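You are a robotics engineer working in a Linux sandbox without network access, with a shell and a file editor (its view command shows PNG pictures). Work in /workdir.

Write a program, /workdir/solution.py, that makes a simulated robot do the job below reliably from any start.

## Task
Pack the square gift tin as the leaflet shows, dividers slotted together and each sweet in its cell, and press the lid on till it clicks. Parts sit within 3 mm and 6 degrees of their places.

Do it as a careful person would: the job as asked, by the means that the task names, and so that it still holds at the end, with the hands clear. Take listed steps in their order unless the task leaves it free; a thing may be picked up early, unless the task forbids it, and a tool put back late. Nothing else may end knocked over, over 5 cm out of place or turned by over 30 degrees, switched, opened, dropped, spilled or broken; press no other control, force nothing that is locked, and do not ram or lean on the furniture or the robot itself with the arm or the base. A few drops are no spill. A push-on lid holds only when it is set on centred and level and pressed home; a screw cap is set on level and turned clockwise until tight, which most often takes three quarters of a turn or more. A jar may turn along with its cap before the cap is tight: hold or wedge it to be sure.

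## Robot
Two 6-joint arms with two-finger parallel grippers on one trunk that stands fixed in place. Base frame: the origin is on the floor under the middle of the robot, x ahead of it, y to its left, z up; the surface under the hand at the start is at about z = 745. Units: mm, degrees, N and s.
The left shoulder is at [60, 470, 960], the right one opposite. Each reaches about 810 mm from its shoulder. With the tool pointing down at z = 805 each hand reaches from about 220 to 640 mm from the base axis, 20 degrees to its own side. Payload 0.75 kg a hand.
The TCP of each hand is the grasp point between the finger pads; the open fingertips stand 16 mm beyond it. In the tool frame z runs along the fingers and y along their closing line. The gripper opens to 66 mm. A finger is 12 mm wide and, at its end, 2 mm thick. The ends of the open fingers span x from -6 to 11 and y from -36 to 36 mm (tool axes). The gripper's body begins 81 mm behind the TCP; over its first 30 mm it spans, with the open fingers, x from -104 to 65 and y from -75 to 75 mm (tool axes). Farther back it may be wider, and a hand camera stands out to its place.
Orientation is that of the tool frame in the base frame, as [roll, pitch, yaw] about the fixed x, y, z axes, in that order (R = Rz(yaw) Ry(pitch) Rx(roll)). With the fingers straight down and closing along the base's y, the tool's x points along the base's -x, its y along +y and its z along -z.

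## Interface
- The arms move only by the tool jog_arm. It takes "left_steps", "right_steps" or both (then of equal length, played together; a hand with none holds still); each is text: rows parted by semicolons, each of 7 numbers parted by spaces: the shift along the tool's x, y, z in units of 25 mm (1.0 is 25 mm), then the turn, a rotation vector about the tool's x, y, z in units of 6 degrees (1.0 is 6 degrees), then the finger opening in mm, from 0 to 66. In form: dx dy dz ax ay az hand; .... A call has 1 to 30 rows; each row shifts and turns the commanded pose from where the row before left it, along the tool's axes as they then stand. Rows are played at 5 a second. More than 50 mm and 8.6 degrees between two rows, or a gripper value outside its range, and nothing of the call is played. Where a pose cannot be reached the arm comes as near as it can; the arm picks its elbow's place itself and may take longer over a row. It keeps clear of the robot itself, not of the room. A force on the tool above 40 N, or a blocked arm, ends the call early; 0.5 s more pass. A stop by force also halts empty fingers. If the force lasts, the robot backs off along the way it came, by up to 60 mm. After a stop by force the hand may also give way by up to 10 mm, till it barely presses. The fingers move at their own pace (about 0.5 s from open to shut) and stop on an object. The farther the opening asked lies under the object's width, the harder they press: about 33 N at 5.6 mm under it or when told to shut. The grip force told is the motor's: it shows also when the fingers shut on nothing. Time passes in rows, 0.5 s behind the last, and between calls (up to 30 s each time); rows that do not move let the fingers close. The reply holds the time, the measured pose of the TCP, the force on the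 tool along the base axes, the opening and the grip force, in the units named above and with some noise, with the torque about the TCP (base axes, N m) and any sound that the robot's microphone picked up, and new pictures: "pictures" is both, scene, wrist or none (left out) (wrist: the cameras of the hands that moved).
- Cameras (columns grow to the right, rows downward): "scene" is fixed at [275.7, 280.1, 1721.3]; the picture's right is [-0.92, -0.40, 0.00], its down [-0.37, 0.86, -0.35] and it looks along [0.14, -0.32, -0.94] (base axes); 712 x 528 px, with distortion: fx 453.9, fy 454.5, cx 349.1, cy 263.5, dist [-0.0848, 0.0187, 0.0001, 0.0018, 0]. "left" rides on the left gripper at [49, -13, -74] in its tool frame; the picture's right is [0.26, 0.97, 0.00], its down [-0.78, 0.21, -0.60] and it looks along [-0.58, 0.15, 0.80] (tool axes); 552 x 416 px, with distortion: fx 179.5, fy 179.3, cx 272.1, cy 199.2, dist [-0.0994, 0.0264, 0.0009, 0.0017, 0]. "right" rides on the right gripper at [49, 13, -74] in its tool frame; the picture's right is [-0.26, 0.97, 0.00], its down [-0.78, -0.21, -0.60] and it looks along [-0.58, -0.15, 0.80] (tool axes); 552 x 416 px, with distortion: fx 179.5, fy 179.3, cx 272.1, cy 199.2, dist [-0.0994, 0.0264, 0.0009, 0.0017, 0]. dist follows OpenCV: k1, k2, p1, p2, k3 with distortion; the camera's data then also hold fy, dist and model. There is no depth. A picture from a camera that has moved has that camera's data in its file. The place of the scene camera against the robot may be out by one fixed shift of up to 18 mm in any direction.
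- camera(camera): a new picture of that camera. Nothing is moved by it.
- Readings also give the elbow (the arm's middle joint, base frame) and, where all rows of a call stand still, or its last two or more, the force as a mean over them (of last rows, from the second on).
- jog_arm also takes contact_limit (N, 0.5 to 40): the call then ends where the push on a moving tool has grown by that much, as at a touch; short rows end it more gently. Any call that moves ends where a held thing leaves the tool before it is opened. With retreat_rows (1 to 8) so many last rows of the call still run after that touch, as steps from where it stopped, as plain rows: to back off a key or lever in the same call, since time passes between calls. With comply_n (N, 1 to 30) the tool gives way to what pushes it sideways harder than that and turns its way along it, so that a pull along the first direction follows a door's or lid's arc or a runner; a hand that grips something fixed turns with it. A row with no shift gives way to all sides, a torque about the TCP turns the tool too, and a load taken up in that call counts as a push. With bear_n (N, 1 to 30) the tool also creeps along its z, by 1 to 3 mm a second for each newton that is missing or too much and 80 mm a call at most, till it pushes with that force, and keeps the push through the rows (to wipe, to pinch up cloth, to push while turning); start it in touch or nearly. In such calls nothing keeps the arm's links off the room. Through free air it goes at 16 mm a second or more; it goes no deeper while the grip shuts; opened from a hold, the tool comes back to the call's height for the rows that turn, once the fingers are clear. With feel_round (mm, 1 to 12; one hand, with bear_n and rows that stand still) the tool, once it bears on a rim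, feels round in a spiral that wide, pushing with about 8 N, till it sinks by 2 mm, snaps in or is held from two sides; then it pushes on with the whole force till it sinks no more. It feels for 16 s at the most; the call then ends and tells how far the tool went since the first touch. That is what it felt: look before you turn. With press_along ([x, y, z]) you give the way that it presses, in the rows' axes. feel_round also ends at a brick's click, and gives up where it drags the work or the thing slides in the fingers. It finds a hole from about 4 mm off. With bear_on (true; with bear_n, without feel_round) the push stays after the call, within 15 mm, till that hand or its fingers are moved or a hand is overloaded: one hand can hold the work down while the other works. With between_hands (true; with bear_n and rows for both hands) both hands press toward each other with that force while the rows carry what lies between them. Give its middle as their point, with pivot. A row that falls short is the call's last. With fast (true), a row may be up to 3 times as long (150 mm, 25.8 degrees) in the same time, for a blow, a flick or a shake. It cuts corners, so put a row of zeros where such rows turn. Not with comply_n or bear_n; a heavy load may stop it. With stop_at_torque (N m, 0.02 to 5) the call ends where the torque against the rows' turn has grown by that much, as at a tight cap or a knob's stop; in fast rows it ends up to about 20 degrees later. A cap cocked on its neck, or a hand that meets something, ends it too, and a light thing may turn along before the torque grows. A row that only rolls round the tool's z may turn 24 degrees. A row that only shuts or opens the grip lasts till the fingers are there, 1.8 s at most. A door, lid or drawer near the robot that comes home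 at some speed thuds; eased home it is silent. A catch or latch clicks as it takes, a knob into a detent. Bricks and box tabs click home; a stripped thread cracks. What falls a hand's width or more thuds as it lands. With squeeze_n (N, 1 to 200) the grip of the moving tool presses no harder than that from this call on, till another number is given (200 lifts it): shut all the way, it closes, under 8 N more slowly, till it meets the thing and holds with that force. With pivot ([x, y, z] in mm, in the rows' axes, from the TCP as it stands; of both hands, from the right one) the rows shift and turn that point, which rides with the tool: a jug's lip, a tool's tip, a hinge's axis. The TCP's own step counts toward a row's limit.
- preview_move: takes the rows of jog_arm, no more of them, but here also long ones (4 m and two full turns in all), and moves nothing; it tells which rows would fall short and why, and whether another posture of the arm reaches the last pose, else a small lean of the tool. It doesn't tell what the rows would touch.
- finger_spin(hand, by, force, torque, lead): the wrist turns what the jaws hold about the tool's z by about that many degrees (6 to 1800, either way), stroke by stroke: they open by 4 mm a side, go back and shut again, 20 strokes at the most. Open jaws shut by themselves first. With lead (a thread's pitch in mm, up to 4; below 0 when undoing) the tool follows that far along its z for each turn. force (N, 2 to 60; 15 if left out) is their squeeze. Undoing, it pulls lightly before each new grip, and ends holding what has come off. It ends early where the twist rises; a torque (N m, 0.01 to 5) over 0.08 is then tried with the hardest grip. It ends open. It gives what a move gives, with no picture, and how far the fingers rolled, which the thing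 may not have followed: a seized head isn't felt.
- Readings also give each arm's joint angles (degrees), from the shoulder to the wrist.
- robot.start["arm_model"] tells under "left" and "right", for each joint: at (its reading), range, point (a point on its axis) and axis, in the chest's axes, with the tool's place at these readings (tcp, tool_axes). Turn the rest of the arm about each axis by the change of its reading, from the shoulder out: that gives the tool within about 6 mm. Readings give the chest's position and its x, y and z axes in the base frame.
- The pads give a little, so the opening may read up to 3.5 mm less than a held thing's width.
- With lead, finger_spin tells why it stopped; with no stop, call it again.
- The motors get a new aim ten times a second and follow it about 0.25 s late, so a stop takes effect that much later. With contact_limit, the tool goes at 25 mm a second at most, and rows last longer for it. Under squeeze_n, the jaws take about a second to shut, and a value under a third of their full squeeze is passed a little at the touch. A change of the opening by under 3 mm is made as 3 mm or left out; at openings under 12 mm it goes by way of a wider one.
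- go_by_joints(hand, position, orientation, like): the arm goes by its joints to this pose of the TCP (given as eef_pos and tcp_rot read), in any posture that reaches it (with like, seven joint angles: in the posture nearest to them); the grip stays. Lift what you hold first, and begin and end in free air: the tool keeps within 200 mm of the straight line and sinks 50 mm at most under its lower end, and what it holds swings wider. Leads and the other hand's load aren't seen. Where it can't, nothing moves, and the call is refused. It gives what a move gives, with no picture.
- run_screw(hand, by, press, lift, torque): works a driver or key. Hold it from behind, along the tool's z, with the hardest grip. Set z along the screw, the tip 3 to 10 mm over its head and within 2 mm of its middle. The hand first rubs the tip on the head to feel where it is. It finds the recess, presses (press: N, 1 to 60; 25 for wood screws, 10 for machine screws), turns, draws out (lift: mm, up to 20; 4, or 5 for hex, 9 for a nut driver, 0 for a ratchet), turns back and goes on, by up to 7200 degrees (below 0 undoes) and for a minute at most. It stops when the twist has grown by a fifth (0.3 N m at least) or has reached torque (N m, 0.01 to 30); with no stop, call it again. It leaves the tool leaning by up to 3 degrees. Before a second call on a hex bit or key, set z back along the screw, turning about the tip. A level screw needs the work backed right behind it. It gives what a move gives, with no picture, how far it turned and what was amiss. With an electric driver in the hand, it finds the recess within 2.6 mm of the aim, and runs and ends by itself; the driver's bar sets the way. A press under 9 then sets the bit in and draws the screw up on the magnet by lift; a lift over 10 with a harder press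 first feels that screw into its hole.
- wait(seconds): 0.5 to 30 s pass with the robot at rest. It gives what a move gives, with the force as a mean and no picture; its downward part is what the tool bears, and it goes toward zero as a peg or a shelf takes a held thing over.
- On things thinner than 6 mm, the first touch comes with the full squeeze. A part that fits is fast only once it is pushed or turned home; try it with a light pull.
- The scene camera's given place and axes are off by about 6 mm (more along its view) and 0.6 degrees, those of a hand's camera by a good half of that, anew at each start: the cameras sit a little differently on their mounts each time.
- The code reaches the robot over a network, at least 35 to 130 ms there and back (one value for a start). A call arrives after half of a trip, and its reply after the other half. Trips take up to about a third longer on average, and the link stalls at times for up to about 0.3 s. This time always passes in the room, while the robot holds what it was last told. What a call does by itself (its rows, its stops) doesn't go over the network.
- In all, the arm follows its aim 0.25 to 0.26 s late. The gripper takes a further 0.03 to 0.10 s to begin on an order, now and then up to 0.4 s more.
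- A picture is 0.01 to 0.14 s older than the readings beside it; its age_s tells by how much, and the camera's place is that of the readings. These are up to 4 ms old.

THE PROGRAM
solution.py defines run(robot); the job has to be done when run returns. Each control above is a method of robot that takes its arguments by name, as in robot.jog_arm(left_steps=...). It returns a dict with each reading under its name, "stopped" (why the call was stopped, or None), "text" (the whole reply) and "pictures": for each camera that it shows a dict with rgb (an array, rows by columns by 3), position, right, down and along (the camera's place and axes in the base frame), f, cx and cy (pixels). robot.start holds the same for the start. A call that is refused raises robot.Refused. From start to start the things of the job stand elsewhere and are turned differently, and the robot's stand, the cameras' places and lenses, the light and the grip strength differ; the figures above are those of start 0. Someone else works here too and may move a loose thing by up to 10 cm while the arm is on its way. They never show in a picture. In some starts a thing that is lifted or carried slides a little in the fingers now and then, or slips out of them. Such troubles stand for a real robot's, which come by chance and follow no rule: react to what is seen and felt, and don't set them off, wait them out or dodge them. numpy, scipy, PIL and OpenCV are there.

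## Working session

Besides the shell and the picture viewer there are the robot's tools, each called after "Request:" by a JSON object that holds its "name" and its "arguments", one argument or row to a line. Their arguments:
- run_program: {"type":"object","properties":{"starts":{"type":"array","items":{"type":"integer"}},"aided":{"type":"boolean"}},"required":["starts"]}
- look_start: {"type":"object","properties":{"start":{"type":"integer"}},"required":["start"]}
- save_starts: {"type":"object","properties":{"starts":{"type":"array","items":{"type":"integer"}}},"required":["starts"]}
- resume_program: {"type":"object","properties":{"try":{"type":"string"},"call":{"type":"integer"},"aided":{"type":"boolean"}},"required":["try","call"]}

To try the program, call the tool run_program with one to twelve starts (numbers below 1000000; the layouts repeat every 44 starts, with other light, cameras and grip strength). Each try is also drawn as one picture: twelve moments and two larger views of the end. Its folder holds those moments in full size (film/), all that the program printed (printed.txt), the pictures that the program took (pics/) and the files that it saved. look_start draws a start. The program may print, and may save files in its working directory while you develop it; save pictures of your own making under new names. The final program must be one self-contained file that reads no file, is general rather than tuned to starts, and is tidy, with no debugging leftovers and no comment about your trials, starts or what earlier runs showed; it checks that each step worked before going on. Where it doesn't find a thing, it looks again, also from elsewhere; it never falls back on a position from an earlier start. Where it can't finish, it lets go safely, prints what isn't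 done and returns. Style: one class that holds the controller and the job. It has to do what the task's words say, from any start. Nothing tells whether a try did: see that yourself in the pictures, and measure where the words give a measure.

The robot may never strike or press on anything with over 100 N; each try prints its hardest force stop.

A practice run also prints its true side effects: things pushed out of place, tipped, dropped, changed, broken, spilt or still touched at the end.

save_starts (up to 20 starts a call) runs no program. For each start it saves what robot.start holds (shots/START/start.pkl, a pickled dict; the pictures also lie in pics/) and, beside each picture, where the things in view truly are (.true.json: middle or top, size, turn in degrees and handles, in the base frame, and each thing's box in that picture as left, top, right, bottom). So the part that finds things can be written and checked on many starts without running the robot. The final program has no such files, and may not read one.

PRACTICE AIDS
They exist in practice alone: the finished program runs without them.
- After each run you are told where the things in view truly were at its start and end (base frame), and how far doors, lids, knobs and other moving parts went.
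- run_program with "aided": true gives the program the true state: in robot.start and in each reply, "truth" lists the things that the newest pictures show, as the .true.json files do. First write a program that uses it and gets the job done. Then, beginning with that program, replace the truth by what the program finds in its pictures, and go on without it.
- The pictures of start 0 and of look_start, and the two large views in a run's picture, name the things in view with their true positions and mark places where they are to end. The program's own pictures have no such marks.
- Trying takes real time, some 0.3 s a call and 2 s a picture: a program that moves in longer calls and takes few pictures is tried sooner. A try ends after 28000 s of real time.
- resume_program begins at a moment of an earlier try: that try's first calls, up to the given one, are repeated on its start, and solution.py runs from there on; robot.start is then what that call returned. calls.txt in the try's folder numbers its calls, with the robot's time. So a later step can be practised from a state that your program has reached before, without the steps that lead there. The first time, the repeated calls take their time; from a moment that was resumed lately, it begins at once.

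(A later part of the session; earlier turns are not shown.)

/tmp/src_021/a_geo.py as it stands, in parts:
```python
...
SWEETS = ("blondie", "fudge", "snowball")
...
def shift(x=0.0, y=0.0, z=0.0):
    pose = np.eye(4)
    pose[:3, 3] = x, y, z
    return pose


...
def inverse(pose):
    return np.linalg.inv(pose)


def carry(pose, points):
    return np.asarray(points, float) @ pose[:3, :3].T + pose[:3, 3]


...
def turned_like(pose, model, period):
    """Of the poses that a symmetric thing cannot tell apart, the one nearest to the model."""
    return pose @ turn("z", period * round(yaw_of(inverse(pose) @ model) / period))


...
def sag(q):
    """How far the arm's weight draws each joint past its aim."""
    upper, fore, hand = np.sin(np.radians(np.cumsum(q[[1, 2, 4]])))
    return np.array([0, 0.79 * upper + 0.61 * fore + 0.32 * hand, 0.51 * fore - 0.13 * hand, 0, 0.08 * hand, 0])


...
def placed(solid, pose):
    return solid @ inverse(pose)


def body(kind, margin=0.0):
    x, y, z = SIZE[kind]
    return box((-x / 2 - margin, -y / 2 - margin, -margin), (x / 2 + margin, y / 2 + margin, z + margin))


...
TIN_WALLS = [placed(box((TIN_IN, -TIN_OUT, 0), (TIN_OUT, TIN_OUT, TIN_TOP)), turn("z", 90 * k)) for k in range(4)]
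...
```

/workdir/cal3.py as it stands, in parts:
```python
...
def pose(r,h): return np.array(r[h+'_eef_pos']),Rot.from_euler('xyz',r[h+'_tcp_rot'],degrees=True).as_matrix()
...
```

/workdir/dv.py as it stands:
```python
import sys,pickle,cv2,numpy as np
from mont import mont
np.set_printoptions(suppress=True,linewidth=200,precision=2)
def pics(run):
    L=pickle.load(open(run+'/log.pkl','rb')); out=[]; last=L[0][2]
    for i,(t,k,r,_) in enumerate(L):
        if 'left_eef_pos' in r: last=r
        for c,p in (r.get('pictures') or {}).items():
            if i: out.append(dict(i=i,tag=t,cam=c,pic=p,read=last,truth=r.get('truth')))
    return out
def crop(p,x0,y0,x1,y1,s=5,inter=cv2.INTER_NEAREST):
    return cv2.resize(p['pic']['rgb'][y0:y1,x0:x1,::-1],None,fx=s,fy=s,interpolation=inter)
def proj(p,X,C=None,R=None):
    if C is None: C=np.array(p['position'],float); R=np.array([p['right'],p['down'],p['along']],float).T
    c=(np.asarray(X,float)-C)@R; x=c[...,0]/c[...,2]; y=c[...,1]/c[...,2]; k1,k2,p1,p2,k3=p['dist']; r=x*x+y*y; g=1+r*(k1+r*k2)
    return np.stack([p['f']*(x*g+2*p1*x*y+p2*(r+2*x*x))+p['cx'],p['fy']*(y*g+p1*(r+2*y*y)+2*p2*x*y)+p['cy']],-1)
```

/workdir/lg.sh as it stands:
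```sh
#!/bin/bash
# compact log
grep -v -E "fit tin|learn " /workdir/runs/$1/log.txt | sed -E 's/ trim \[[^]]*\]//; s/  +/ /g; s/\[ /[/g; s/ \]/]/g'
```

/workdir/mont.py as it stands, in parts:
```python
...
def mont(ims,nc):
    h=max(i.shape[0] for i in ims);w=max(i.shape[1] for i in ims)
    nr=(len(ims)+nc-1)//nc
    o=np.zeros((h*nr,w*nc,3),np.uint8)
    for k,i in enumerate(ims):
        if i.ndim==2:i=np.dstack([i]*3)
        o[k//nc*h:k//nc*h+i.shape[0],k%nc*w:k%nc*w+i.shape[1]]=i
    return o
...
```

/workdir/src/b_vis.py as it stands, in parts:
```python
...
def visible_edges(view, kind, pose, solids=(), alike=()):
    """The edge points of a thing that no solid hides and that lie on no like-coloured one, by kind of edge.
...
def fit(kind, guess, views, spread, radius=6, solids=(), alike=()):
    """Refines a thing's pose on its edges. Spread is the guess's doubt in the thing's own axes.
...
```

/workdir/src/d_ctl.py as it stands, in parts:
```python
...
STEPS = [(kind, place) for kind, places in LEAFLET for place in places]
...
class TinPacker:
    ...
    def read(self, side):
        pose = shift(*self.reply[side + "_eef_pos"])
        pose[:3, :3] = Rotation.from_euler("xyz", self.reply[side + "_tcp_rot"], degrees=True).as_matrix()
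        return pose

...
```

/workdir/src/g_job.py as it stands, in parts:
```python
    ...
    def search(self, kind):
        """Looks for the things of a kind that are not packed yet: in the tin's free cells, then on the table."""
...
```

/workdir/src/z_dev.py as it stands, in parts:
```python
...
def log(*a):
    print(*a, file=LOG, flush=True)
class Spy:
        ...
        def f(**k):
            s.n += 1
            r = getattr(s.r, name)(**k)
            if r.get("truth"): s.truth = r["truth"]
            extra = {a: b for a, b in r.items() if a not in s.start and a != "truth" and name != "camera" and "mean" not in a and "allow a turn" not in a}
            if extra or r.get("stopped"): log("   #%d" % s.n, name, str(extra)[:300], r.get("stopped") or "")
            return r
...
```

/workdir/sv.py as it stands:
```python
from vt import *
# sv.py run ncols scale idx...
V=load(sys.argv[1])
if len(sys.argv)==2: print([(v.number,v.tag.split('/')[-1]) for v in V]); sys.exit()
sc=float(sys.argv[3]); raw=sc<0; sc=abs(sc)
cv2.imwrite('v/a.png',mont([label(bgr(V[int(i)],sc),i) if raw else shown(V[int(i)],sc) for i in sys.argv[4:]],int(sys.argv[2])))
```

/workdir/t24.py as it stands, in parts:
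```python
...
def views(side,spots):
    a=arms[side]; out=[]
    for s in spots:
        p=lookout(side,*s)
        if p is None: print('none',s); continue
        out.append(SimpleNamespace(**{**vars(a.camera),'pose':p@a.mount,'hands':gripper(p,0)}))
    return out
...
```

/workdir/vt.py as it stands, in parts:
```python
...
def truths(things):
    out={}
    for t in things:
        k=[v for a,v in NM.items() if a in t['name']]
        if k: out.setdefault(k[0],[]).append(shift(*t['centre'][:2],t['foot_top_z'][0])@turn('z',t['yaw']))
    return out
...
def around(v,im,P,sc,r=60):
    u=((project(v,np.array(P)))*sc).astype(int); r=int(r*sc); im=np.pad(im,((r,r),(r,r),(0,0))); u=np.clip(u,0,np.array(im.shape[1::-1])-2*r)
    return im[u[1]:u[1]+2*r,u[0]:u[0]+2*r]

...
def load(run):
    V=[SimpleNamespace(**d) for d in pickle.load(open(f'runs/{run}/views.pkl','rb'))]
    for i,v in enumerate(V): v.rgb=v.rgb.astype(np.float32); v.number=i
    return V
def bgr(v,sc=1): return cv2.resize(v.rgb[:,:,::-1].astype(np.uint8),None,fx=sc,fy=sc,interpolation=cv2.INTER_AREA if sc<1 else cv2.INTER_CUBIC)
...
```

View /workdir/runs/024_start48/film.png

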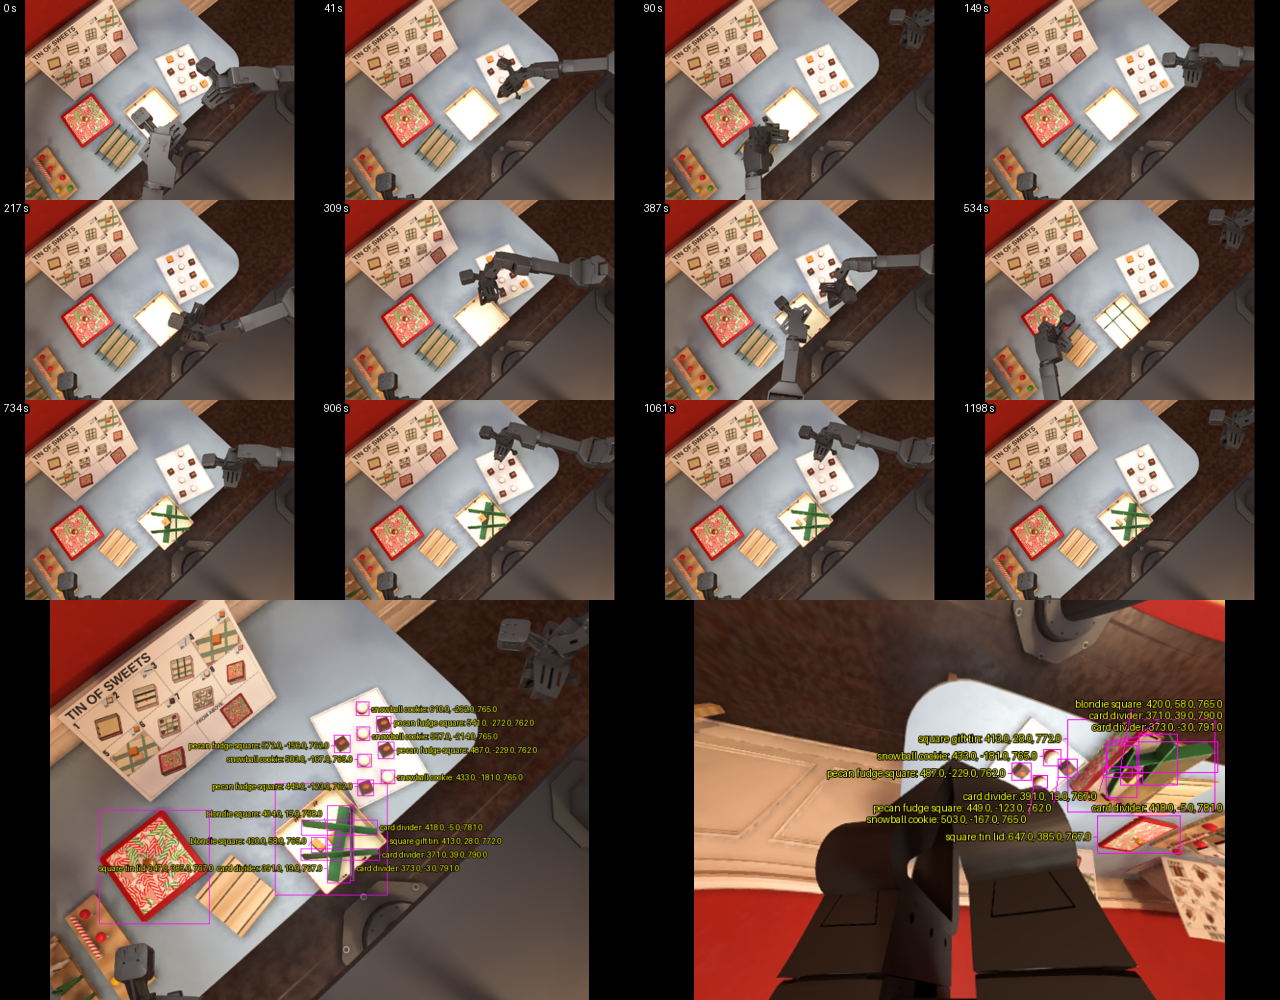

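```bash
cd /workdir && python sv.py 024_start48 3 -1.1 104 105 106; cat > /tmp/rel.py <<'E'
import re,glob,numpy as np
rows=[]
for r in sorted(glob.glob('runs/02[2-9]*/log.txt')):
    for l in open(r):
        m=re.search(r'PICK (\w+) (\w+) \[(.*?)\] \[(.*?)\] cost ([\d.]+) lean (\S+) roll (\S+) (\S+)',l)
        if m: pk=m; tip=None
        m=re.search(r'follow (\w+) in tin \[.*?\] \[(.*?)\] tip \[(.*?)\]',l)
        if m: tip=[float(x) for x in m[3].split()]; yaw=float(m[2].split()[2])
        m=re.search(r'move . \[(.*?)\] miss \[(.*?)\]',l)
        if m: z=float(m[1].split()[2])+float(m[2].split()[2])-745
        m=re.search(r'#(\d+) fingers . \(([\d.]+),\) {} ([\d.]+)',l)
        if m and 'pk' in dir() and tip and pk[2] in ('blondie','fudge','snowball') and float(m[2])>0:
            rows.append((pk[2],round(float(m[2])-float(m[3]),1),r.split('/')[1],m[1],pk[1][0],' '.join(pk[4].split()),'lean',pk[6],'roll',pk[8],'yaw %.0f'%yaw,'tipz %.1f'%z,'gap',m[3])); tip=None
for k in ('blondie','fudge','snowball'):
    R=sorted([x for x in rows if x[0]==k],key=lambda x:-x[1]); print(k,len(R),np.percentile([x[1] for x in R],[50,75,90,95]))
    for x in R[:9]: print('  ',*x[1:])
print([ (x[7],x[11][5:],x[1]) for x in rows if x[0]=='blondie' and float(x[11][5:])<20])
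E
python /tmp/rel.py
```

```text
blondie 112 [0.  0.1 0.2 0.2]
   2.0 024_start48 302 r 0. 0. lean 20 roll 0 yaw 90 tipz 11.6 gap 33.5
   0.3 022_start8 370 r 0. 0. lean 4 roll 0 yaw 1 tipz 30.2 gap 35.2
   0.2 022_start16 381 r 0. 0. lean 0 roll 0 yaw 0 tipz 13.8 gap 35.4
   0.2 022_start16 400 r 0. 0. lean 0 roll 0 yaw 1 tipz 33.7 gap 35.4
   0.2 022_start16 424 r 0. 0. lean 4 roll 0 yaw 1 tipz 33.3 gap 35.4
   0.2 022_start19 350 r 0. 0. lean 12 roll 0 yaw 1 tipz 32.0 gap 35.3
   0.2 022_start21 476 l 0. 0. lean 0 roll 0 yaw -90 tipz 17.5 gap 35.5
   0.2 023_start13 310 r 0. 0. lean 16 roll 0 yaw -90 tipz 14.4 gap 35.3
   0.2 023_start13 332 l 0. 0. lean 0 roll 0 yaw 90 tipz 16.0 gap 35.3
fudge 182 [0.  0.1 0.2 0.2]
   0.7 022_start3 451 r 60. -60. lean 0 roll -6 yaw 90 tipz 19.7 gap 31.9
   0.6 022_start8 450 r 60. -60. lean 12 roll -6 yaw 0 tipz 15.9 gap 31.9
   0.5 022_start21 633 r -60. 60. lean 20 roll 6 yaw 91 tipz 17.5 gap 32.3
   0.5 024_start49 572 r 60. 60. lean 0 roll 6 yaw -90 tipz 18.9 gap 32.1
   0.5 024_start59 465 r 60. 60. lean 0 roll 6 yaw -90 tipz 20.2 gap 32.0
   0.4 022_start22 404 r 60. -60. lean 0 roll 6 yaw -180 tipz 19.1 gap 32.2
   0.4 022_start24 608 l 60. 60. lean 4 roll 6 yaw -1 tipz 20.3 gap 33.0
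   0.4 023_start23 478 l 60. 60. lean 0 roll -6 yaw -179 tipz 21.4 gap 32.6
   0.3 023_start45 506 l 60. 60. lean 0 roll -6 yaw -179 tipz 22.0 gap 32.3
snowball 145 [0.   0.1  0.2  0.28]
   1.7 023_start27 600 r 60. 0. lean 16 roll -3 yaw 30 tipz 10.0 gap 34.5
   1.6 024_start50 576 r -60. 0. lean 4 roll 0 yaw -0 tipz 17.7 gap 34.6
   0.5 023_start13 576 r -60. 0. lean 20 roll 0 yaw -135 tipz 16.3 gap 36.0
   0.4 024_start55 628 r 60. 0. lean 16 roll 3 yaw -30 tipz 19.2 gap 36.2
   0.3 022_start14 853 r 60. 0. lean 4 roll 0 yaw 0 tipz 16.3 gap 35.6
   0.3 023_start12 634 r -60. 0. lean 4 roll 0 yaw 0 tipz 14.5 gap 36.6
   0.3 023_start22 563 r -60. 0. lean 8 roll 0 yaw -180 tipz 14.0 gap 36.6
   0.3 024_start53 562 r 0. -60. lean 0 roll 0 yaw -90 tipz 18.4 gap 36.1
   0.2 022_start19 784 r -60. 0. lean 4 roll 0 yaw 0 tipz 17.1 gap 35.5
[('0', '13.6', 0.0), ('0', '13.8', 0.2), ('12', '12.1', 0.0), ('0', '15.0', 0.0), ('20', '13.5', -0.1), ('0', '17.5', 0.2), ('8', '15.9', 0.1), ('4', '12.9', 0.0), ('12', '16.0', 0.1), ('8', '13.9', -0.2), ('8', '13.4', 0.0), ('0', '15.5', 0.1), ('16', '12.6', -0.1), ('0', '13.2', -0.1), ('16', '14.4', 0.2), ('0', '16.0', 0.2), ('8', '14.0', 0.1), ('4', '15.9', 0.0), ('0', '13.1', 0.0), ('8', '14.9', 0.1), ('12', '15.5', 0.1), ('4', '15.7', 0.1), ('4', '16.2', -0.1), ('4', '14.0', -0.1), ('0', '14.5', 0.1), ('0', '14.2', -0.1), ('0', '15.4', 0.0), ('16', '12.5', 0.0), ('0', '14.3', 0.0), ('0', '15.5', 0.0), ('8', '17.0', -0.1), ('0', '11.8', -0.1), ('20', '11.6', 2.0), ('8', '15.0', 0.0), ('0', '14.7', 0.0), ('12', '14.8', 0.2), ('0', '14.3', 0.2), ('0', '14.5', 0.2), ('4', '16.3', 0.2), ('0', '16.9', 0.2), ('12', '13.2', 0.0), ('0', '15.4', 0.0), ('0', '15.8', 0.1), ('0', '15.7', 0.0), ('24', '16.2', -0.1), ('8', '15.3', 0.1), ('0', '14.3',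 -0.2), ('0', '15.3', 0.1), ('0', '15.3', 0.1)]
```

View /workdir/v/a.png

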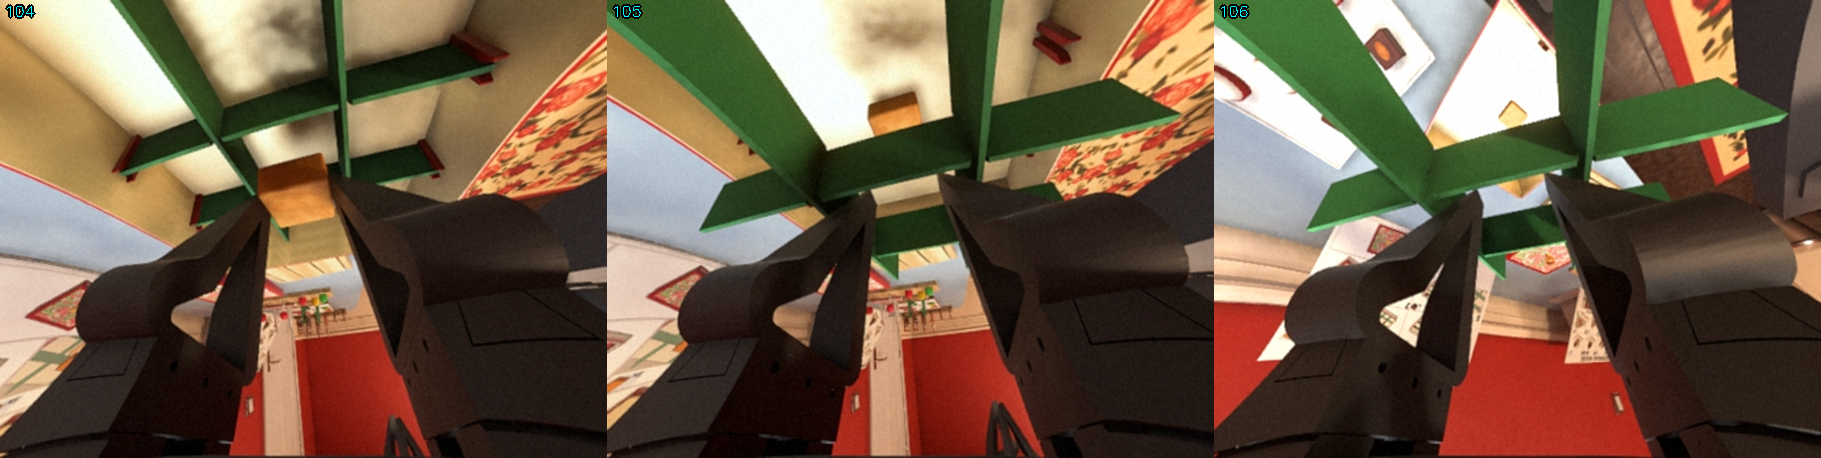

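```bash
cd /workdir && python - <<'E'
import pickle
s=pickle.load(open('shots/2/start.pkl','rb'))
m=s['arm_model']['right']
print({k:v for k,v in m.items() if k!='joints'} if isinstance(m,dict) and 'joints' in m else '')
for j in (m['joints'] if 'joints' in m else m.items()): print(j)
E
sed -n '656,664p' runs/024_start46/calls.txt | cut -c1-200; ./lg.sh 024_start46 | awk '/#64[0-9] /{p=1} p{print} /#700 /{exit}' | grep -E "PICK|OFFSET|#66[3-9]|#67[0-9]|follow" | cut -c1-150;  ./lg.sh 024_start46 | grep -E "PICK|OFFSET snow|drew" | tail -22 | cut -c1-130; grep learn runs/024_start46/log.txt | tail -1; python sv.py 024_start46 | tr ')' '\n' | tail -0; python - <<'E'
import pickle
V=pickle.load(open('/workdir/runs/024_start46/views.pkl','rb'))
print([(i,v['call']) for i,v in enumerate(V) if 650<v['call']<680])
E
```

```text
('at', [54.94, 31.36, 0.0, 50.23, 0.06, 99.47, 54.59])
('range', [[-175.0, 175.0], [-104.0, 70.0], [0.0, 0.0], [2.0, 178.0], [-175.0, 175.0], [-105.0, 126.0], [-175.0, 175.0]])
('point', [[60.0, -470.0, -48.0], [60.0, -470.0, 0.0], [60.0, -470.0, 0.0], [178.9, -300.6, 225.2], [292.5, -138.6, 254.4], [349.4, -57.6, 269.0], [348.1, -59.2, 164.3]])
('axis', [[0.0, 0.0, 1.0], [-0.8186, 0.5744, 0.0], [0.0, 0.0, 0.0], [-0.8186, 0.5744, 0.0], [0.5682, 0.8098, 0.1462], [-0.8187, 0.5743, 0.001], [-0.0115, -0.0146, -0.9998]])
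('slides', [False, False, False, False, False, False, False])
('tcp', [347.1, -60.5, 69.3])
('tool_axes', [[-0.9999, -0.0055, 0.0108], [-0.0057, 0.9999, -0.0146], [-0.0107, -0.0146, -0.9998]])
656 1176.5 s jog_arm
657 1176.6 s camera
658 1178.7 s jog_arm
659 1181.0 s jog_arm
660 1183.3 s jog_arm
661 1184.9 s wait
662 1186.5 s jog_arm
663 1188.0 s jog_arm
664 1189.5 s jog_arm
 follow snowball in tin [5.06 -62.57 73.32] [-0.12 -7.28 -45.33] tip [-0.57 0.28 13.7]
 follow snowball in tin [-0.04 -60.15 37.7] [0.41 -5.18 -45.2] tip [-0.6 0.34 13.45]
 #663 jog_arm {'stops so far': '1, the hardest at 40 N'} 
 #663 move r [387.7 112.5 828.] miss [-0.7 -0.4 -0.5] F [1.4, 2.6, 0.4] gap 32.5
 #664 jog_arm {'stops so far': '1, the hardest at 40 N'} 
 #664 move r [380.7 101. 827.8] miss [0.6 -0.7 -1.1] F [-2.7, -6.1, -1.7] gap 32.5
 follow snowball in tin [0.01 -61.06 69.22] [1.24 -5.79 -45.12] tip [-0.53 0.28 13.43]
 #666 jog_arm {'stops so far': '1, the hardest at 40 N'} 
 #666 move r [380.9 101.4 799.6] miss [0.3 0.9 4.2] F [-5.0, -9.0, 0.7] gap 32.5
 follow snowball in tin [2.18 -62.51 46.91] [1.47 -5.92 -45.18] tip [-0.59 0.33 13.42]
 #668 jog_arm {'stops so far': '1, the hardest at 40 N'} 
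 #668 move r [379.4 101.2 765.8] miss [0.2 0.3 3.1] F [-2.5, -6.3, 1.2] gap 32.5
 #669 jog_arm {'stops so far': '1, the hardest at 40 N'} 
 #669 move r [379.4 101.2 761.8] miss [0.2 0.1 2.5] F [-4.0, -8.0, -0.1] gap 32.5
 #670 jog_arm {'stops so far': '1, the hardest at 40 N'} 
 #670 move r [379.4 101.2 761.8] miss [0.7 -0. -2.7] F [1.0, 1.6, -1.0] gap 32.5
 #671 jog_arm {'stops so far': '1, the hardest at 40 N'} 
 #671 move r [379.4 101.2 761.8] miss [-0.3 -0.2 -1.7] F [-4.0, -6.6, -0.3] gap 32.5
 #672 jog_arm {'stops so far': '1, the hardest at 40 N'} 
 #672 fingers r (36.5,) {} 36.5 0.0
 #673 jog_arm {'stops so far': '1, the hardest at 40 N'} 
 #673 move r [380.7 103.3 815.] miss [-0.5 -0.5 -4.] F [0.8, 2.8, -0.7] gap 36.5
 OFFSET snowball [0. -60. 4.] [0.72 1.15 -0.59 -0.05 0.1 0.5]
 PICK right snowball [392. -117.] [0. 60.] cost 8.0 lean 8 roll 0 3 yaw 45 turn -135 notch 0.00
 #675 jog_arm {'stops so far': '1, the hardest at 40 N'} 
 #675 fingers r (48,) {} 47.5 0.0
 #676 jog_arm {'stops so far': '1, the hardest at 40 N'} 
 #676 move r [379.7 101.7 845.] miss [-0.9 -1.2 -0.6] F [-1.0, -1.7, -1.2] gap 47.5
 #677 go_by_joints {'stops so far': '1, the hardest at 40 N'} 
 #678 jog_arm {'stops so far': '1, the hardest at 40 N'} 
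 #678 move r [392.8 -116.5 845.] miss [0.9 0.1 2.9] F [4.1, 3.3, 0.7] gap 47.5
 #679 jog_arm {'stops so far': '1, the hardest at 40 N'} 
 #679 move r [392.8 -116.5 817.1] miss [-0.4 -0.9 0.2] F [-2.3, -0.7, -0.6] gap 47.5
 follow snowball in tin [1.65 58.78 69.85] [2.57 -7.81 -90.2] tip [0.34 0.16 13.66]
 follow snowball in tin [-0.09 59.23 37.37] [2.52 0.37 -90.24] tip [0.38 0.1 13.67]
 OFFSET snowball [0. 60. 4.] [-1.1 0.02 0.7 0.01 0.02 0.01]
 PICK right snowball [341. -167.] [-60. 0.] cost 2.0 lean 4 roll 0 0 yaw 45 turn -45 notch 0.00
 follow snowball in tin [-58.54 1.1 69.77] [-1.02 -6.81 -0.01] tip [-1.4 0.24 11.6]
 follow snowball in tin [-61.17 -0.7 40.04] [-0.11 -0.43 0.] tip [-1.47 0.09 11.53]
 OFFSET snowball [-60. 0. 4.] [-0.2 -0.46 0.07 0. 0.03 -0.02]
 OFFSET blondie [0. 0. 4.] [0. -0. 0. -0. -0. -0.]
 OFFSET blondie [0. 0. 22.] [-0.82 -0.48 0.67 -0.06 -0.08 0.21]
 OFFSET fudge [60. 60. 4.] [-0.48 -0.11 -0.08 0.13 0.08 0.39]
 OFFSET fudge [60. -60. 4.] [-0.62 -0.13 -0.26 -0.25 -0.03 -0.57]
 OFFSET fudge [-60. 60. 4.] [-0.83 -0.89 0.12 -0.05 0.09 0.59]
 OFFSET fudge [-60. -60. 4.] [-0.25 0.69 -0.02 -0.16 0.19 0.25]
 OFFSET snowball [60. 0. 4.] [-0.19 -0.34 0.09 -0.11 -0.1 -0.]
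 OFFSET snowball [0. 60. 4.] [-0.96 0.17 0.03 0.02 0.06 -0.]
 OFFSET snowball [-60. 0. 4.] [-0.53 -0.3 0.23 -0.03 0.06 -0.]
 OFFSET snowball [0. -60. 4.] [0.59 1.99 0.09 -0.1 -0.03 0.]
 PICK left lid [699. 417.] [0. 0.] cost 6.8 lean 20 roll 0 0 yaw -71 turn -90 notch 0.00
 follow lid in tin [-4.42 -1.83 71.11] [0.03 0.29 -179.88] tip [1.21 2.47 27.17]
 follow lid in tin [-0.66 -0.45 61.4] [-0.09 0.42 -179.75] tip [1.33 2.2 27.28]
 follow lid in tin [-1.26 -1.19 40.99] [-0.14 0.21 -179.87] tip [1.46 2. 27.37]
 PICK right blondie [359. -225.] [0. 0.] cost 5.9 lean 16 roll 0 0 yaw 26 turn 0 notch 0.00
 PICK left blondie [322. 101.] [0. 0.] cost 0.7 lean 0 roll 0 0 yaw -92 turn 0 notch 0.00
 PICK left blondie [323. 99.] [0. 0.] cost 0.7 lean 0 roll 0 0 yaw -89 turn 0 notch 0.00
 PICK right fudge [444. -71.] [-60. 0.] cost 11.5 lean 8 roll 0 0 yaw 25 turn 0 notch 0.00
 PICK left fudge [324. 41.] [60. -60.] cost 3.1 lean 0 roll 0 6 yaw -89 turn 180 notch 0.00
 PICK right fudge [481. -185.] [-60. 0.] cost 11.2 lean 8 roll 0 0 yaw 12 turn 0 notch 0.00
 PICK left fudge [324. 41.] [60. 60.] cost 3.0 lean 0 roll 0 6 yaw -89 turn 180 notch 0.00
 PICK right fudge [412. -178.] [-60. -60.] cost 6.7 lean 8 roll 0 -6 yaw 108 turn 0 notch 0.00
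 PICK right fudge [323. -109.] [-60. 60.] cost 3.8 lean 0 roll 0 6 yaw 101 turn 0 notch 0.00
 PICK right snowball [533. -138.] [60. 0.] cost 18.0 lean 28 roll 0 6 yaw 30 turn -45 notch 0.00
 OFFSET snowball [60. 0. 4.] [-0.2 -0.55 0.11 -0.02 -0.07 0.3]
 PICK right snowball [463. -128.] [0. -60.] cost 17.4 lean 20 roll 0 0 yaw 45 turn -90 notch 0.00
 OFFSET snowball [0. -60. 4.] [0.72 1.15 -0.59 -0.05 0.1 0.5]
 PICK right snowball [392. -117.] [0. 60.] cost 8.0 lean 8 roll 0 3 yaw 45 turn -135 notch 0.00
 OFFSET snowball [0. 60. 4.] [-1.1 0.02 0.7 0.01 0.02 0.01]
 PICK right snowball [341. -167.] [-60. 0.] cost 2.0 lean 4 roll 0 0 yaw 45 turn -45 notch 0.00
 OFFSET snowball [-60. 0. 4.] [-0.2 -0.46 0.07 0. 0.03 -0.02]
 OFFSET snowball [60. 0. 4.] [-0.19 -0.34 0.09 -0.11 -0.1 -0.]
 OFFSET snowball [0. 60. 4.] [-0.96 0.17 0.03 0.02 0.06 -0.]
 OFFSET snowball [-60. 0. 4.] [-0.53 -0.3 0.23 -0.03 0.06 -0.]
 OFFSET snowball [0. -60. 4.] [0.59 1.99 0.09 -0.1 -0.03 0.]
 PICK left lid [699. 417.] [0. 0.] cost 6.8 lean 20 roll 0 0 yaw -71 turn -90 notch 0.00
   learn right stay 1 out 1 [ 0.34  0.8  -0.34 -3.54  3.75  1.19] [ 0.39 -4.86 -0.06 -0.19  0.03  0.11]
[(178, 655), (179, 657), (180, 665), (181, 667), (182, 674)]
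```

```bash
cd /workdir && python sv.py 024_start46 3 1.1 179 180 181; cat > /tmp/x.py <<'E'
from vt import *
np.set_printoptions(precision=1,suppress=True,linewidth=200)
V=load('024_start46')
for i in (178,179,180,181,182):
    print(i,[(t['name'][:6],t['centre'],t['yaw'],t['tilt']) for t in V[i].truth if 'gift' in t['name'] or ('snow' in t['name'] and t['centre'][1]>50)])
for p in pickle.load(open('runs/024_start46/plays.pkl','rb')):
    if p['n'] in (658,659,662,666,668,669,670): print(p['n'],p['q0'][[1,2,4]],'aims',p['aims'][:,1],p['aims'][:,2],'end',p['q1'][[1,2,4]],p['F'],p['T'],'%.1f'%p['dt'])
E
PYTHONPATH=.:$PYTHONPATH python /tmp/x.py; grep "#660" runs/024_start46/log.txt | cut -c1-700
```

```text
178 [('square', [326.0, 104.0, 772.0], -88.0, 0), ('snowba', [386.0, 109.0, 835.0], -78.0, 1), ('snowba', [325.0, 163.0, 765.0], -26.0, 0)]
179 [('square', [326.0, 104.0, 772.0], -88.0, 0), ('snowba', [384.0, 104.0, 799.0], -78.0, 3), ('snowba', [325.0, 163.0, 765.0], -26.0, 0)]
180 [('square', [326.0, 104.0, 772.0], -88.0, 0), ('snowba', [385.0, 104.0, 830.0], -78.0, 4), ('snowba', [325.0, 163.0, 765.0], -26.0, 0)]
181 [('square', [326.0, 104.0, 772.0], -88.0, 0), ('snowba', [386.0, 107.0, 809.0], -77.0, 4), ('snowba', [325.0, 163.0, 765.0], -26.0, 0)]
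182 [('square', [326.0, 104.0, 772.0], -88.0, 0), ('snowba', [384.0, 106.0, 765.0], -79.0, 0), ('snowba', [325.0, 163.0, 765.0], -26.0, 0)]
658 [75.6 19.5 64.1] aims [76.3 77.5 78.8 80.2 80.2 80.2 79.1] [17.9 16.8 15.4 13.9 13.9 13.9 14.2] end [77.4 15.4 64.3] [-4.2, -7.0, 4.3] [-0.11, 0.02, -0.04] 2.2
659 [77.4 15.4 64.3] aims [77.6 78.2 78.8 79.5 80.3 80.3 80.3 79.3] [15.3 14.8 14.4 14.2 13.8 13.8 13.8 14.1] end [77.2 15.6 64.7] [-4.8, -9.0, 4.0] [-0.13, 0.03, 0.0] 2.3
662 [76.2 13.7 65.6] aims [69.7 66.7 66.7 66.7 67.7] [21.9 28.  28.  28.  27.7] end [69.3 28.4 54.3] [4.3, 8.5, -1.5] [-0.13, 0.01, 0.05] 1.6
666 [73.6 17.6 67.4] aims [73.7 74.2 74.7 74.7 74.7 73.7] [18.4 19.2 19.9 19.9 19.9 19.6] end [75.  19.2 64.3] [-5.0, -9.0, 0.7] [0.08, -0.02, -0.03] 2.1
668 [75.  19.2 64.3] aims [75.1 75.4 75.7 76.2 76.7 76.7 76.7 75.6] [20.  20.8 21.5 22.1 22.6 22.6 22.6 22.3] end [76.7 22.6 59.2] [-2.5, -6.3, 1.2] [0.0, 0.02, 0.03] 2.4
669 [76.7 22.6 59.2] aims [76.7 76.8 77.  77.  77.  76. ] [22.6 22.7 22.7 22.7 22.7 22.4] end [77.  22.8 58.7] [-4.0, -8.0, -0.1] [0.12, -0.02, -0.01] 1.8
670 [77.  22.8 58.7] aims [77.1 77.1 77.1 76. ] [22.7 22.7 22.7 22.4] end [77.9 22.1 58.8] [1.0, 1.6, -1.0] [-0.11, 0.07, 0.02] 1.3
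   #660 jog_arm {'stops so far': '1, the hardest at 40 N', 'stopped in row 8 (right hand)': 'the force on the tool passed its limit at 40 N (the readings are from after the stop); the commanded pose is now the measured one'} stopped in row 8 (right hand): the force on the tool passed its limit at 40 N (the readings are from after the stop); the commanded pose is now the measured one
```

View /workdir/v/a.png

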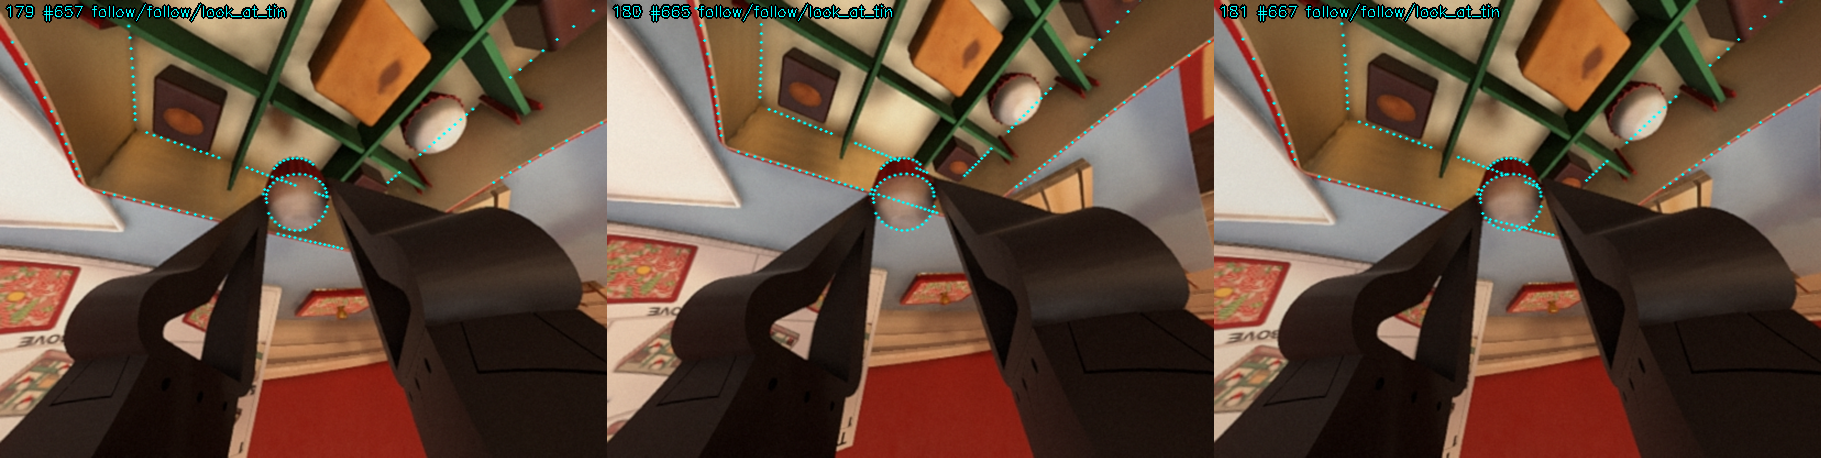

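```bash
cd /workdir && cat > /tmp/x.py <<'E'
from vt import *
import glob
np.set_printoptions(precision=1,suppress=True,linewidth=200)
R=[]
for r in sorted(glob.glob('runs/02*/plays.pkl')):
    for p in pickle.load(open(r,'rb')):
        a=p['aims']; e=p['q1']-a[-1]-sag(a[-1])
        if len(a)>3 and np.ptp(a,axis=0).max()>0: R.append((a[:,1].max(),a[:,2].min(),e[1],e[2],np.linalg.norm(p['F']),r.split('/')[1],p['n'],p['side'][0],p['load'],p['q1'][1]))
print('high shoulder'); 
for x in sorted(R,key=lambda x:-x[0])[:14]: print('%.1f %.1f err %.1f %.1f F %.0f'%x[:5],*x[5:9],'%.1f'%x[9])
print('straight elbow')
for x in sorted(R,key=lambda x:x[1])[:16]: print('%.1f %.1f err %.1f %.1f F %.0f'%x[:5],*x[5:9])
E
PYTHONPATH=.:$PYTHONPATH python /tmp/x.py; grep -h "OFFSET blondie \[0. 0. 4.\]" -B1 runs/024_*/log.txt | grep -A1 -E "fit blondie \[[0-9]+, " | grep -v '^--' | sed -E 's/\[[0-9, ]+\] at.* d / /; s/  +/ /g' | paste - - | cut -c1-150
```

```text
high shoulder
82.3 13.0 err -1.8 3.3 F 7 023_start27 599 r snowball 80.9
82.1 13.0 err -1.3 2.4 F 9 023_start27 597 r snowball 81.3
82.0 13.0 err -1.8 2.9 F 7 023_start27 596 r snowball 80.7
81.9 13.0 err -1.8 3.8 F 4 023_start27 595 r snowball 80.5
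81.8 13.0 err -1.1 0.6 F 11 023_start27 592 r snowball 81.2
81.7 18.6 err -3.0 -1.4 F 19 024_start48 342 r blondie 79.2
81.7 16.9 err -4.2 -0.7 F 35 020_start2 501 r snowball 77.9
81.7 16.6 err -4.2 0.5 F 32 020_start2 506 r snowball 77.9
81.7 16.4 err -4.1 0.5 F 31 020_start2 503 r snowball 78.1
81.7 16.1 err -4.0 0.2 F 25 020_start2 505 r snowball 78.2
81.7 16.7 err -3.9 1.1 F 30 020_start2 502 r snowball 78.2
81.7 16.3 err -3.9 1.0 F 29 020_start2 504 r snowball 78.2
81.7 16.2 err -4.3 -0.5 F 34 020_start2 507 r snowball 77.8
81.7 16.4 err -3.8 0.9 F 27 020_start2 508 r snowball 78.4
straight elbow
80.4 12.9 err -1.3 2.7 F 2 023_start27 591 r snowball
80.8 12.9 err -1.2 1.3 F 11 023_start27 593 r snowball
80.5 12.9 err -0.9 2.5 F 3 023_start27 590 r snowball
82.0 13.0 err -1.8 2.9 F 7 023_start27 596 r snowball
82.3 13.0 err -1.8 3.3 F 7 023_start27 599 r snowball
81.8 13.0 err -1.1 0.6 F 11 023_start27 592 r snowball
81.9 13.0 err -1.8 3.8 F 4 023_start27 595 r snowball
82.1 13.0 err -1.3 2.4 F 9 023_start27 597 r snowball
81.1 13.0 err -2.1 4.0 F 2 023_start27 598 r snowball
81.5 13.2 err -1.1 2.7 F 9 023_start27 589 r snowball
80.9 13.2 err -0.7 -2.6 F 5 023_start28 519 r snowball
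81.4 13.4 err -2.1 4.8 F 5 023_start27 588 r snowball
79.5 13.5 err 0.2 -1.4 F 4 024_start50 524 r snowball
78.2 13.6 err 0.7 -2.4 F 9 020_start7 466 r snowball
81.5 13.6 err -1.3 2.9 F 8 023_start27 594 r snowball
76.7 13.7 err 2.0 -3.1 F 4 020_start7 464 r snowball
 fit blondie [-0.9 -0.5 0. -0. -0. 0.7] n 42 0.26	 OFFSET blondie [0. 0. 4.] [ 0. -0. 0. -0. -0. -0.]
 fit blondie [ 0.9 0.2 0.1 -0. 0. -0.2] n 56 0.46	 OFFSET blondie [0. 0. 4.] [ 0.89 0.18 0.07 -0.01 0.01 -0.18]
 fit blondie [ 1. -0.1 0.2 -0. 0. 0.5] n 60 0.47	 OFFSET blondie [0. 0. 4.] [ 0.96 -0.09 0.17 -0.01 0. 0.5 ]
 fit blondie [-1.1 -0.6 0.1 0. -0. 0.2] n 59 0.45	 OFFSET blondie [0. 0. 4.] [-1.07 -0.64 0.08 0. -0. 0.2 ]
 fit blondie [0.3 0.1 0. 0. 0. 0.5] n 64 0.53	 OFFSET blondie [0. 0. 4.] [0.26 0.11 0.02 0.03 0. 0.54]
 fit blondie [ 0.4 -0.3 0.2 0. 0. 0.1] n 59 0.50	 OFFSET blondie [0. 0. 4.] [ 0.37 -0.27 0.19 0. 0.01 0.07]
 fit blondie [ 0.3 -0.4 0.3 0. 0. 0.8] n 57 0.50	 OFFSET blondie [0. 0. 4.] [ 0.3 -0.44 0.27 0. 0. 0.79]
 fit blondie [ 0.3 -0.8 0. 0. -0. 0.7] n 40 0.30	 OFFSET blondie [0. 0. 4.] [-0. 0. 0. 0. -0. 0.]
 fit blondie [-0.7 -0.5 0.2 0. 0. 0.6] n 54 0.42	 OFFSET blondie [0. 0. 4.] [ 0. 0. 0. -0. 0. 0.]
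 fit blondie [-0.3 -0.9 0.1 0. -0. -0.1] n 52 0.37	 OFFSET blondie [0. 0. 4.] [ 0. -0. -0. -0. 0. -0.]
 fit blondie [ 0. -0.7 0.2 0. -0. 0.2] n 84 0.54	 OFFSET blondie [0. 0. 4.] [ 0.03 -0.66 0.18 0.01 -0.01 0.21]
 fit blondie [ 0.2 -0.7 0.1 -0. -0. -1.3] n 62 0.50	 OFFSET blondie [0. 0. 4.] [ 0.22 -0.69 0.08 -0. -0.01 -1.26]
 fit blondie [ 0.1 -0.7 0. -0. -0. -1.4] n 71 0.57	 OFFSET blondie [0. 0. 4.] [ 0.08 -0.66 0.04 -0. -0. -1.36]
 fit blondie [-0.2 0.5 0. 0. 0. -0.2] n 39 0.42	 OFFSET blondie [0. 0. 4.] [ 0. 0. 0. -0. -0. -0.]
 fit blondie [ 0.7 -0.6 0.1 -0. 0. -0.3] n 79 0.54	 OFFSET blondie [0. 0. 4.] [ 0.71 -0.62 0.11 -0.01 0.01 -0.32]
 fit blondie [-0.5 0.4 0.4 -0. -0. -0.5] n 89 0.68	 OFFSET blondie [0. 0. 4.] [-0.47 0.44 0.38 -0.01 -0.02 -0.46]
 fit blondie [-0.4 1. 0.3 -0. -0. -0. ] n 101 0.73	 OFFSET blondie [0. 0. 4.] [-0.44 0.97 0.27 -0. -0.02 -0.04]
```

```bash
cd /workdir && cat > /tmp/lb.py <<'E'
from vt import *
import glob
exec(open('src/c_plan.py').read()); exec(open('src/d_ctl.py').read().split('class ')[0])
np.set_printoptions(precision=1,suppress=True,linewidth=200)
ims=[]
for r in sorted(glob.glob('runs/%s*/views.pkl'%sys.argv[1])):
    V=load(r.split('/')[1])
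    R=[v for v in V if len({f[0] for f in v.fits if f[0] in SWEETS})==3]
    for i in range(0,len(R),8):
        views=R[i:i+8]
        tin=views[0].pose@[f for f in views[0].fits if f[0]=='tin'][0][1]
        for v in views: v.pose=tin@inverse([f for f in v.fits if f[0]=='tin'][-1][1])
        T=truths(views[0].truth); tt=turned_like(T['tin'][0],tin,90)
        low=min((inverse(tt)@b for b in T['blondie']),key=lambda b:b[2,3])
        solids=[placed(w,tin) for w in TIN_WALLS]+[placed(body(k,1.5),tin@p) for k,p in STEPS[:-1] if k!='blondie']
        al=[placed(body('blondie',1.5),tin@STEPS[5][1])]; out=[]
        for d in ((0,0),(3,0),(-3,0),(0,3),(0,-3)):
            s=fit('blondie',tin@STEPS[4][1]@shift(*d),views,(3,3,.3,.3,.3,4),14,solids,al); e=inverse(tin)@s.pose
            out.append('%s %.2f'%(e[:2,3],s.share))
            if d==(0,0): s0=s
        print(r.split('/')[1],'true',low[:2,3],'est',*out)
        if any(a in r for a in sys.argv[2:]):
            print([carry(inverse(tin),v.pose[:3,3]).round() for v in views])
            for v in views:
                im=bgr(v,4)
                for part in visible_edges(v,'blondie',s0.pose,solids,al):
                    for u in part.pixels: cv2.circle(im,tuple(((u+.5)*4-.5).round().astype(int).tolist()),1,(255,255,0),-1)
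                ims.append(around(v,im,carry(tin,(0,0,20)),4,32))
cv2.imwrite('v/a.png',mont(ims,8))
E
PYTHONPATH=.:$PYTHONPATH python /tmp/lb.py 024 start46 start52 start55
```

```text
024_start46 true [-0.  0.] est [-0.9 -0.5] 0.26 [ 0.4 -0.5] 0.30 [-0.7 -0.5] 0.37 [ 0.5 -0.5] 0.28 [ 0.6 -0.5] 0.26
[array([-65.,  64., 206.]), array([-45.,  77., 191.]), array([-87., -18., 203.]), array([-61.,  -1., 175.]), array([-25.,  46., 211.]), array([ 35.,  44., 208.]), array([-27., -55., 214.]), array([ 31., -54., 209.])]
024_start47 true [-0.  0.] est [0.9 0.2] 0.46 [ 0.9 -0.2] 0.52 [ 0.9 -0.4] 0.47 [0.9 0.2] 0.46 [ 0.9 -0.5] 0.47
024_start47 true [-0.  0.] est [ 1.  -0.1] 0.47 [ 1. -0.] 0.46 [ 1.  -0.1] 0.48 [ 1. -0.] 0.46 [ 1.  -0.1] 0.47
024_start49 true [0. 0.] est [-1.1 -0.6] 0.45 [0.3 0.8] 0.50 [-1.1 -0.6] 0.47 [-1.1  0.9] 0.61 [-1.1 -0.7] 0.47
024_start49 true [-0. -1.] est [0.3 0.1] 0.53 [0.3 0.1] 0.58 [-1.3 -1.6] 0.50 [-1.2  0.1] 0.70 [0.3 0.1] 0.57
024_start50 true [-0. -0.] est [ 0.4 -0.3] 0.50 [ 0.6 -0.3] 0.50 [ 0.5 -0.3] 0.52 [ 0.4 -0.2] 0.52 [ 0.2 -0.3] 0.46
024_start50 true [-0. -0.] est [ 0.3 -0.4] 0.50 [ 0.6 -0.5] 0.53 [ 0.6 -0.5] 0.55 [ 0.3 -0.4] 0.50 [ 0.3 -0.5] 0.50
024_start51 true [0. 0.] est [ 0.3 -0.8] 0.30 [ 0.3 -0.7] 0.26 [ 0.2 -0.8] 0.26 [ 0.3 -0.8] 0.23 [ 0.3 -0.8] 0.27
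024_start52 true [ 0. -1.] est [-0.7 -0.5] 0.42 [-0.6 -0.5] 0.42 [ 0.9 -0.6] 0.41 [-0.8 -0.5] 0.42 [-0.6 -1.4] 0.47
[array([-41.,  52., 211.]), array([ -8.,  65., 207.]), array([-62., -30., 206.]), array([-27., -13., 198.]), array([-11.,  57., 211.]), array([ 37.,  48., 212.]), array([ 10., -26., 208.]), array([ 46., -43., 207.])]
024_start53 true [0. 0.] est [-0.3 -0.9] 0.37 [-0.  -0.9] 0.43 [-0.4 -0.8] 0.35 [-0.3 -0.8] 0.36 [-0.3 -1. ] 0.44
024_start53 true [-1. -0.] est [ 0.  -0.7] 0.54 [ 0.1 -0.7] 0.54 [-0.7 -0.6] 0.49 [ 0.1 -0.6] 0.54 [ 0.  -0.7] 0.57
024_start54 true [ 1. -1.] est [ 0.2 -0.7] 0.50 [ 0.5 -0.7] 0.38 [ 0.1 -0.7] 0.54 [ 0.4 -0.7] 0.46 [ 0.3 -0.7] 0.49
024_start54 true [1. 0.] est [ 0.1 -0.7] 0.57 [ 1.3 -0.6] 0.46 [-0.1 -0.6] 0.65 [ 1.  -0.6] 0.42 [-0.1 -0.7] 0.65
024_start55 true [-2. -0.] est [-0.2  0.5] 0.42 [-0.1 -0.9] 0.25 [-0.2  0.2] 0.36 [-0.2  0.4] 0.38 [-0.4 -1.2] 0.57
[array([-28.,  45., 207.]), array([  8.,  61., 198.]), array([-57., -27., 200.]), array([-21.,  -9., 193.]), array([  8.,  69., 205.]), array([ 30.,  46., 209.]), array([ 26., -11., 194.]), array([ 63., -26., 206.])]
024_start58 true [ 0. -0.] est [ 0.7 -0.6] 0.54 [ 0.7 -0.6] 0.54 [ 0.6 -0.7] 0.56 [0.7 1.3] 0.58 [ 0.7 -0.7] 0.54
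024_start59 true [-1.  1.] est [-0.5  0.4] 0.68 [-0.5  0.4] 0.67 [-1.2  0.4] 0.70 [-0.5  0.6] 0.59 [-0.5  0.3] 0.67
024_start59 true [0. 1.] est [-0.4  1. ] 0.73 [-0.4  1. ] 0.73 [-0.5  1. ] 0.72 [-0.4  1. ] 0.72 [-0.5  1. ] 0.72
```

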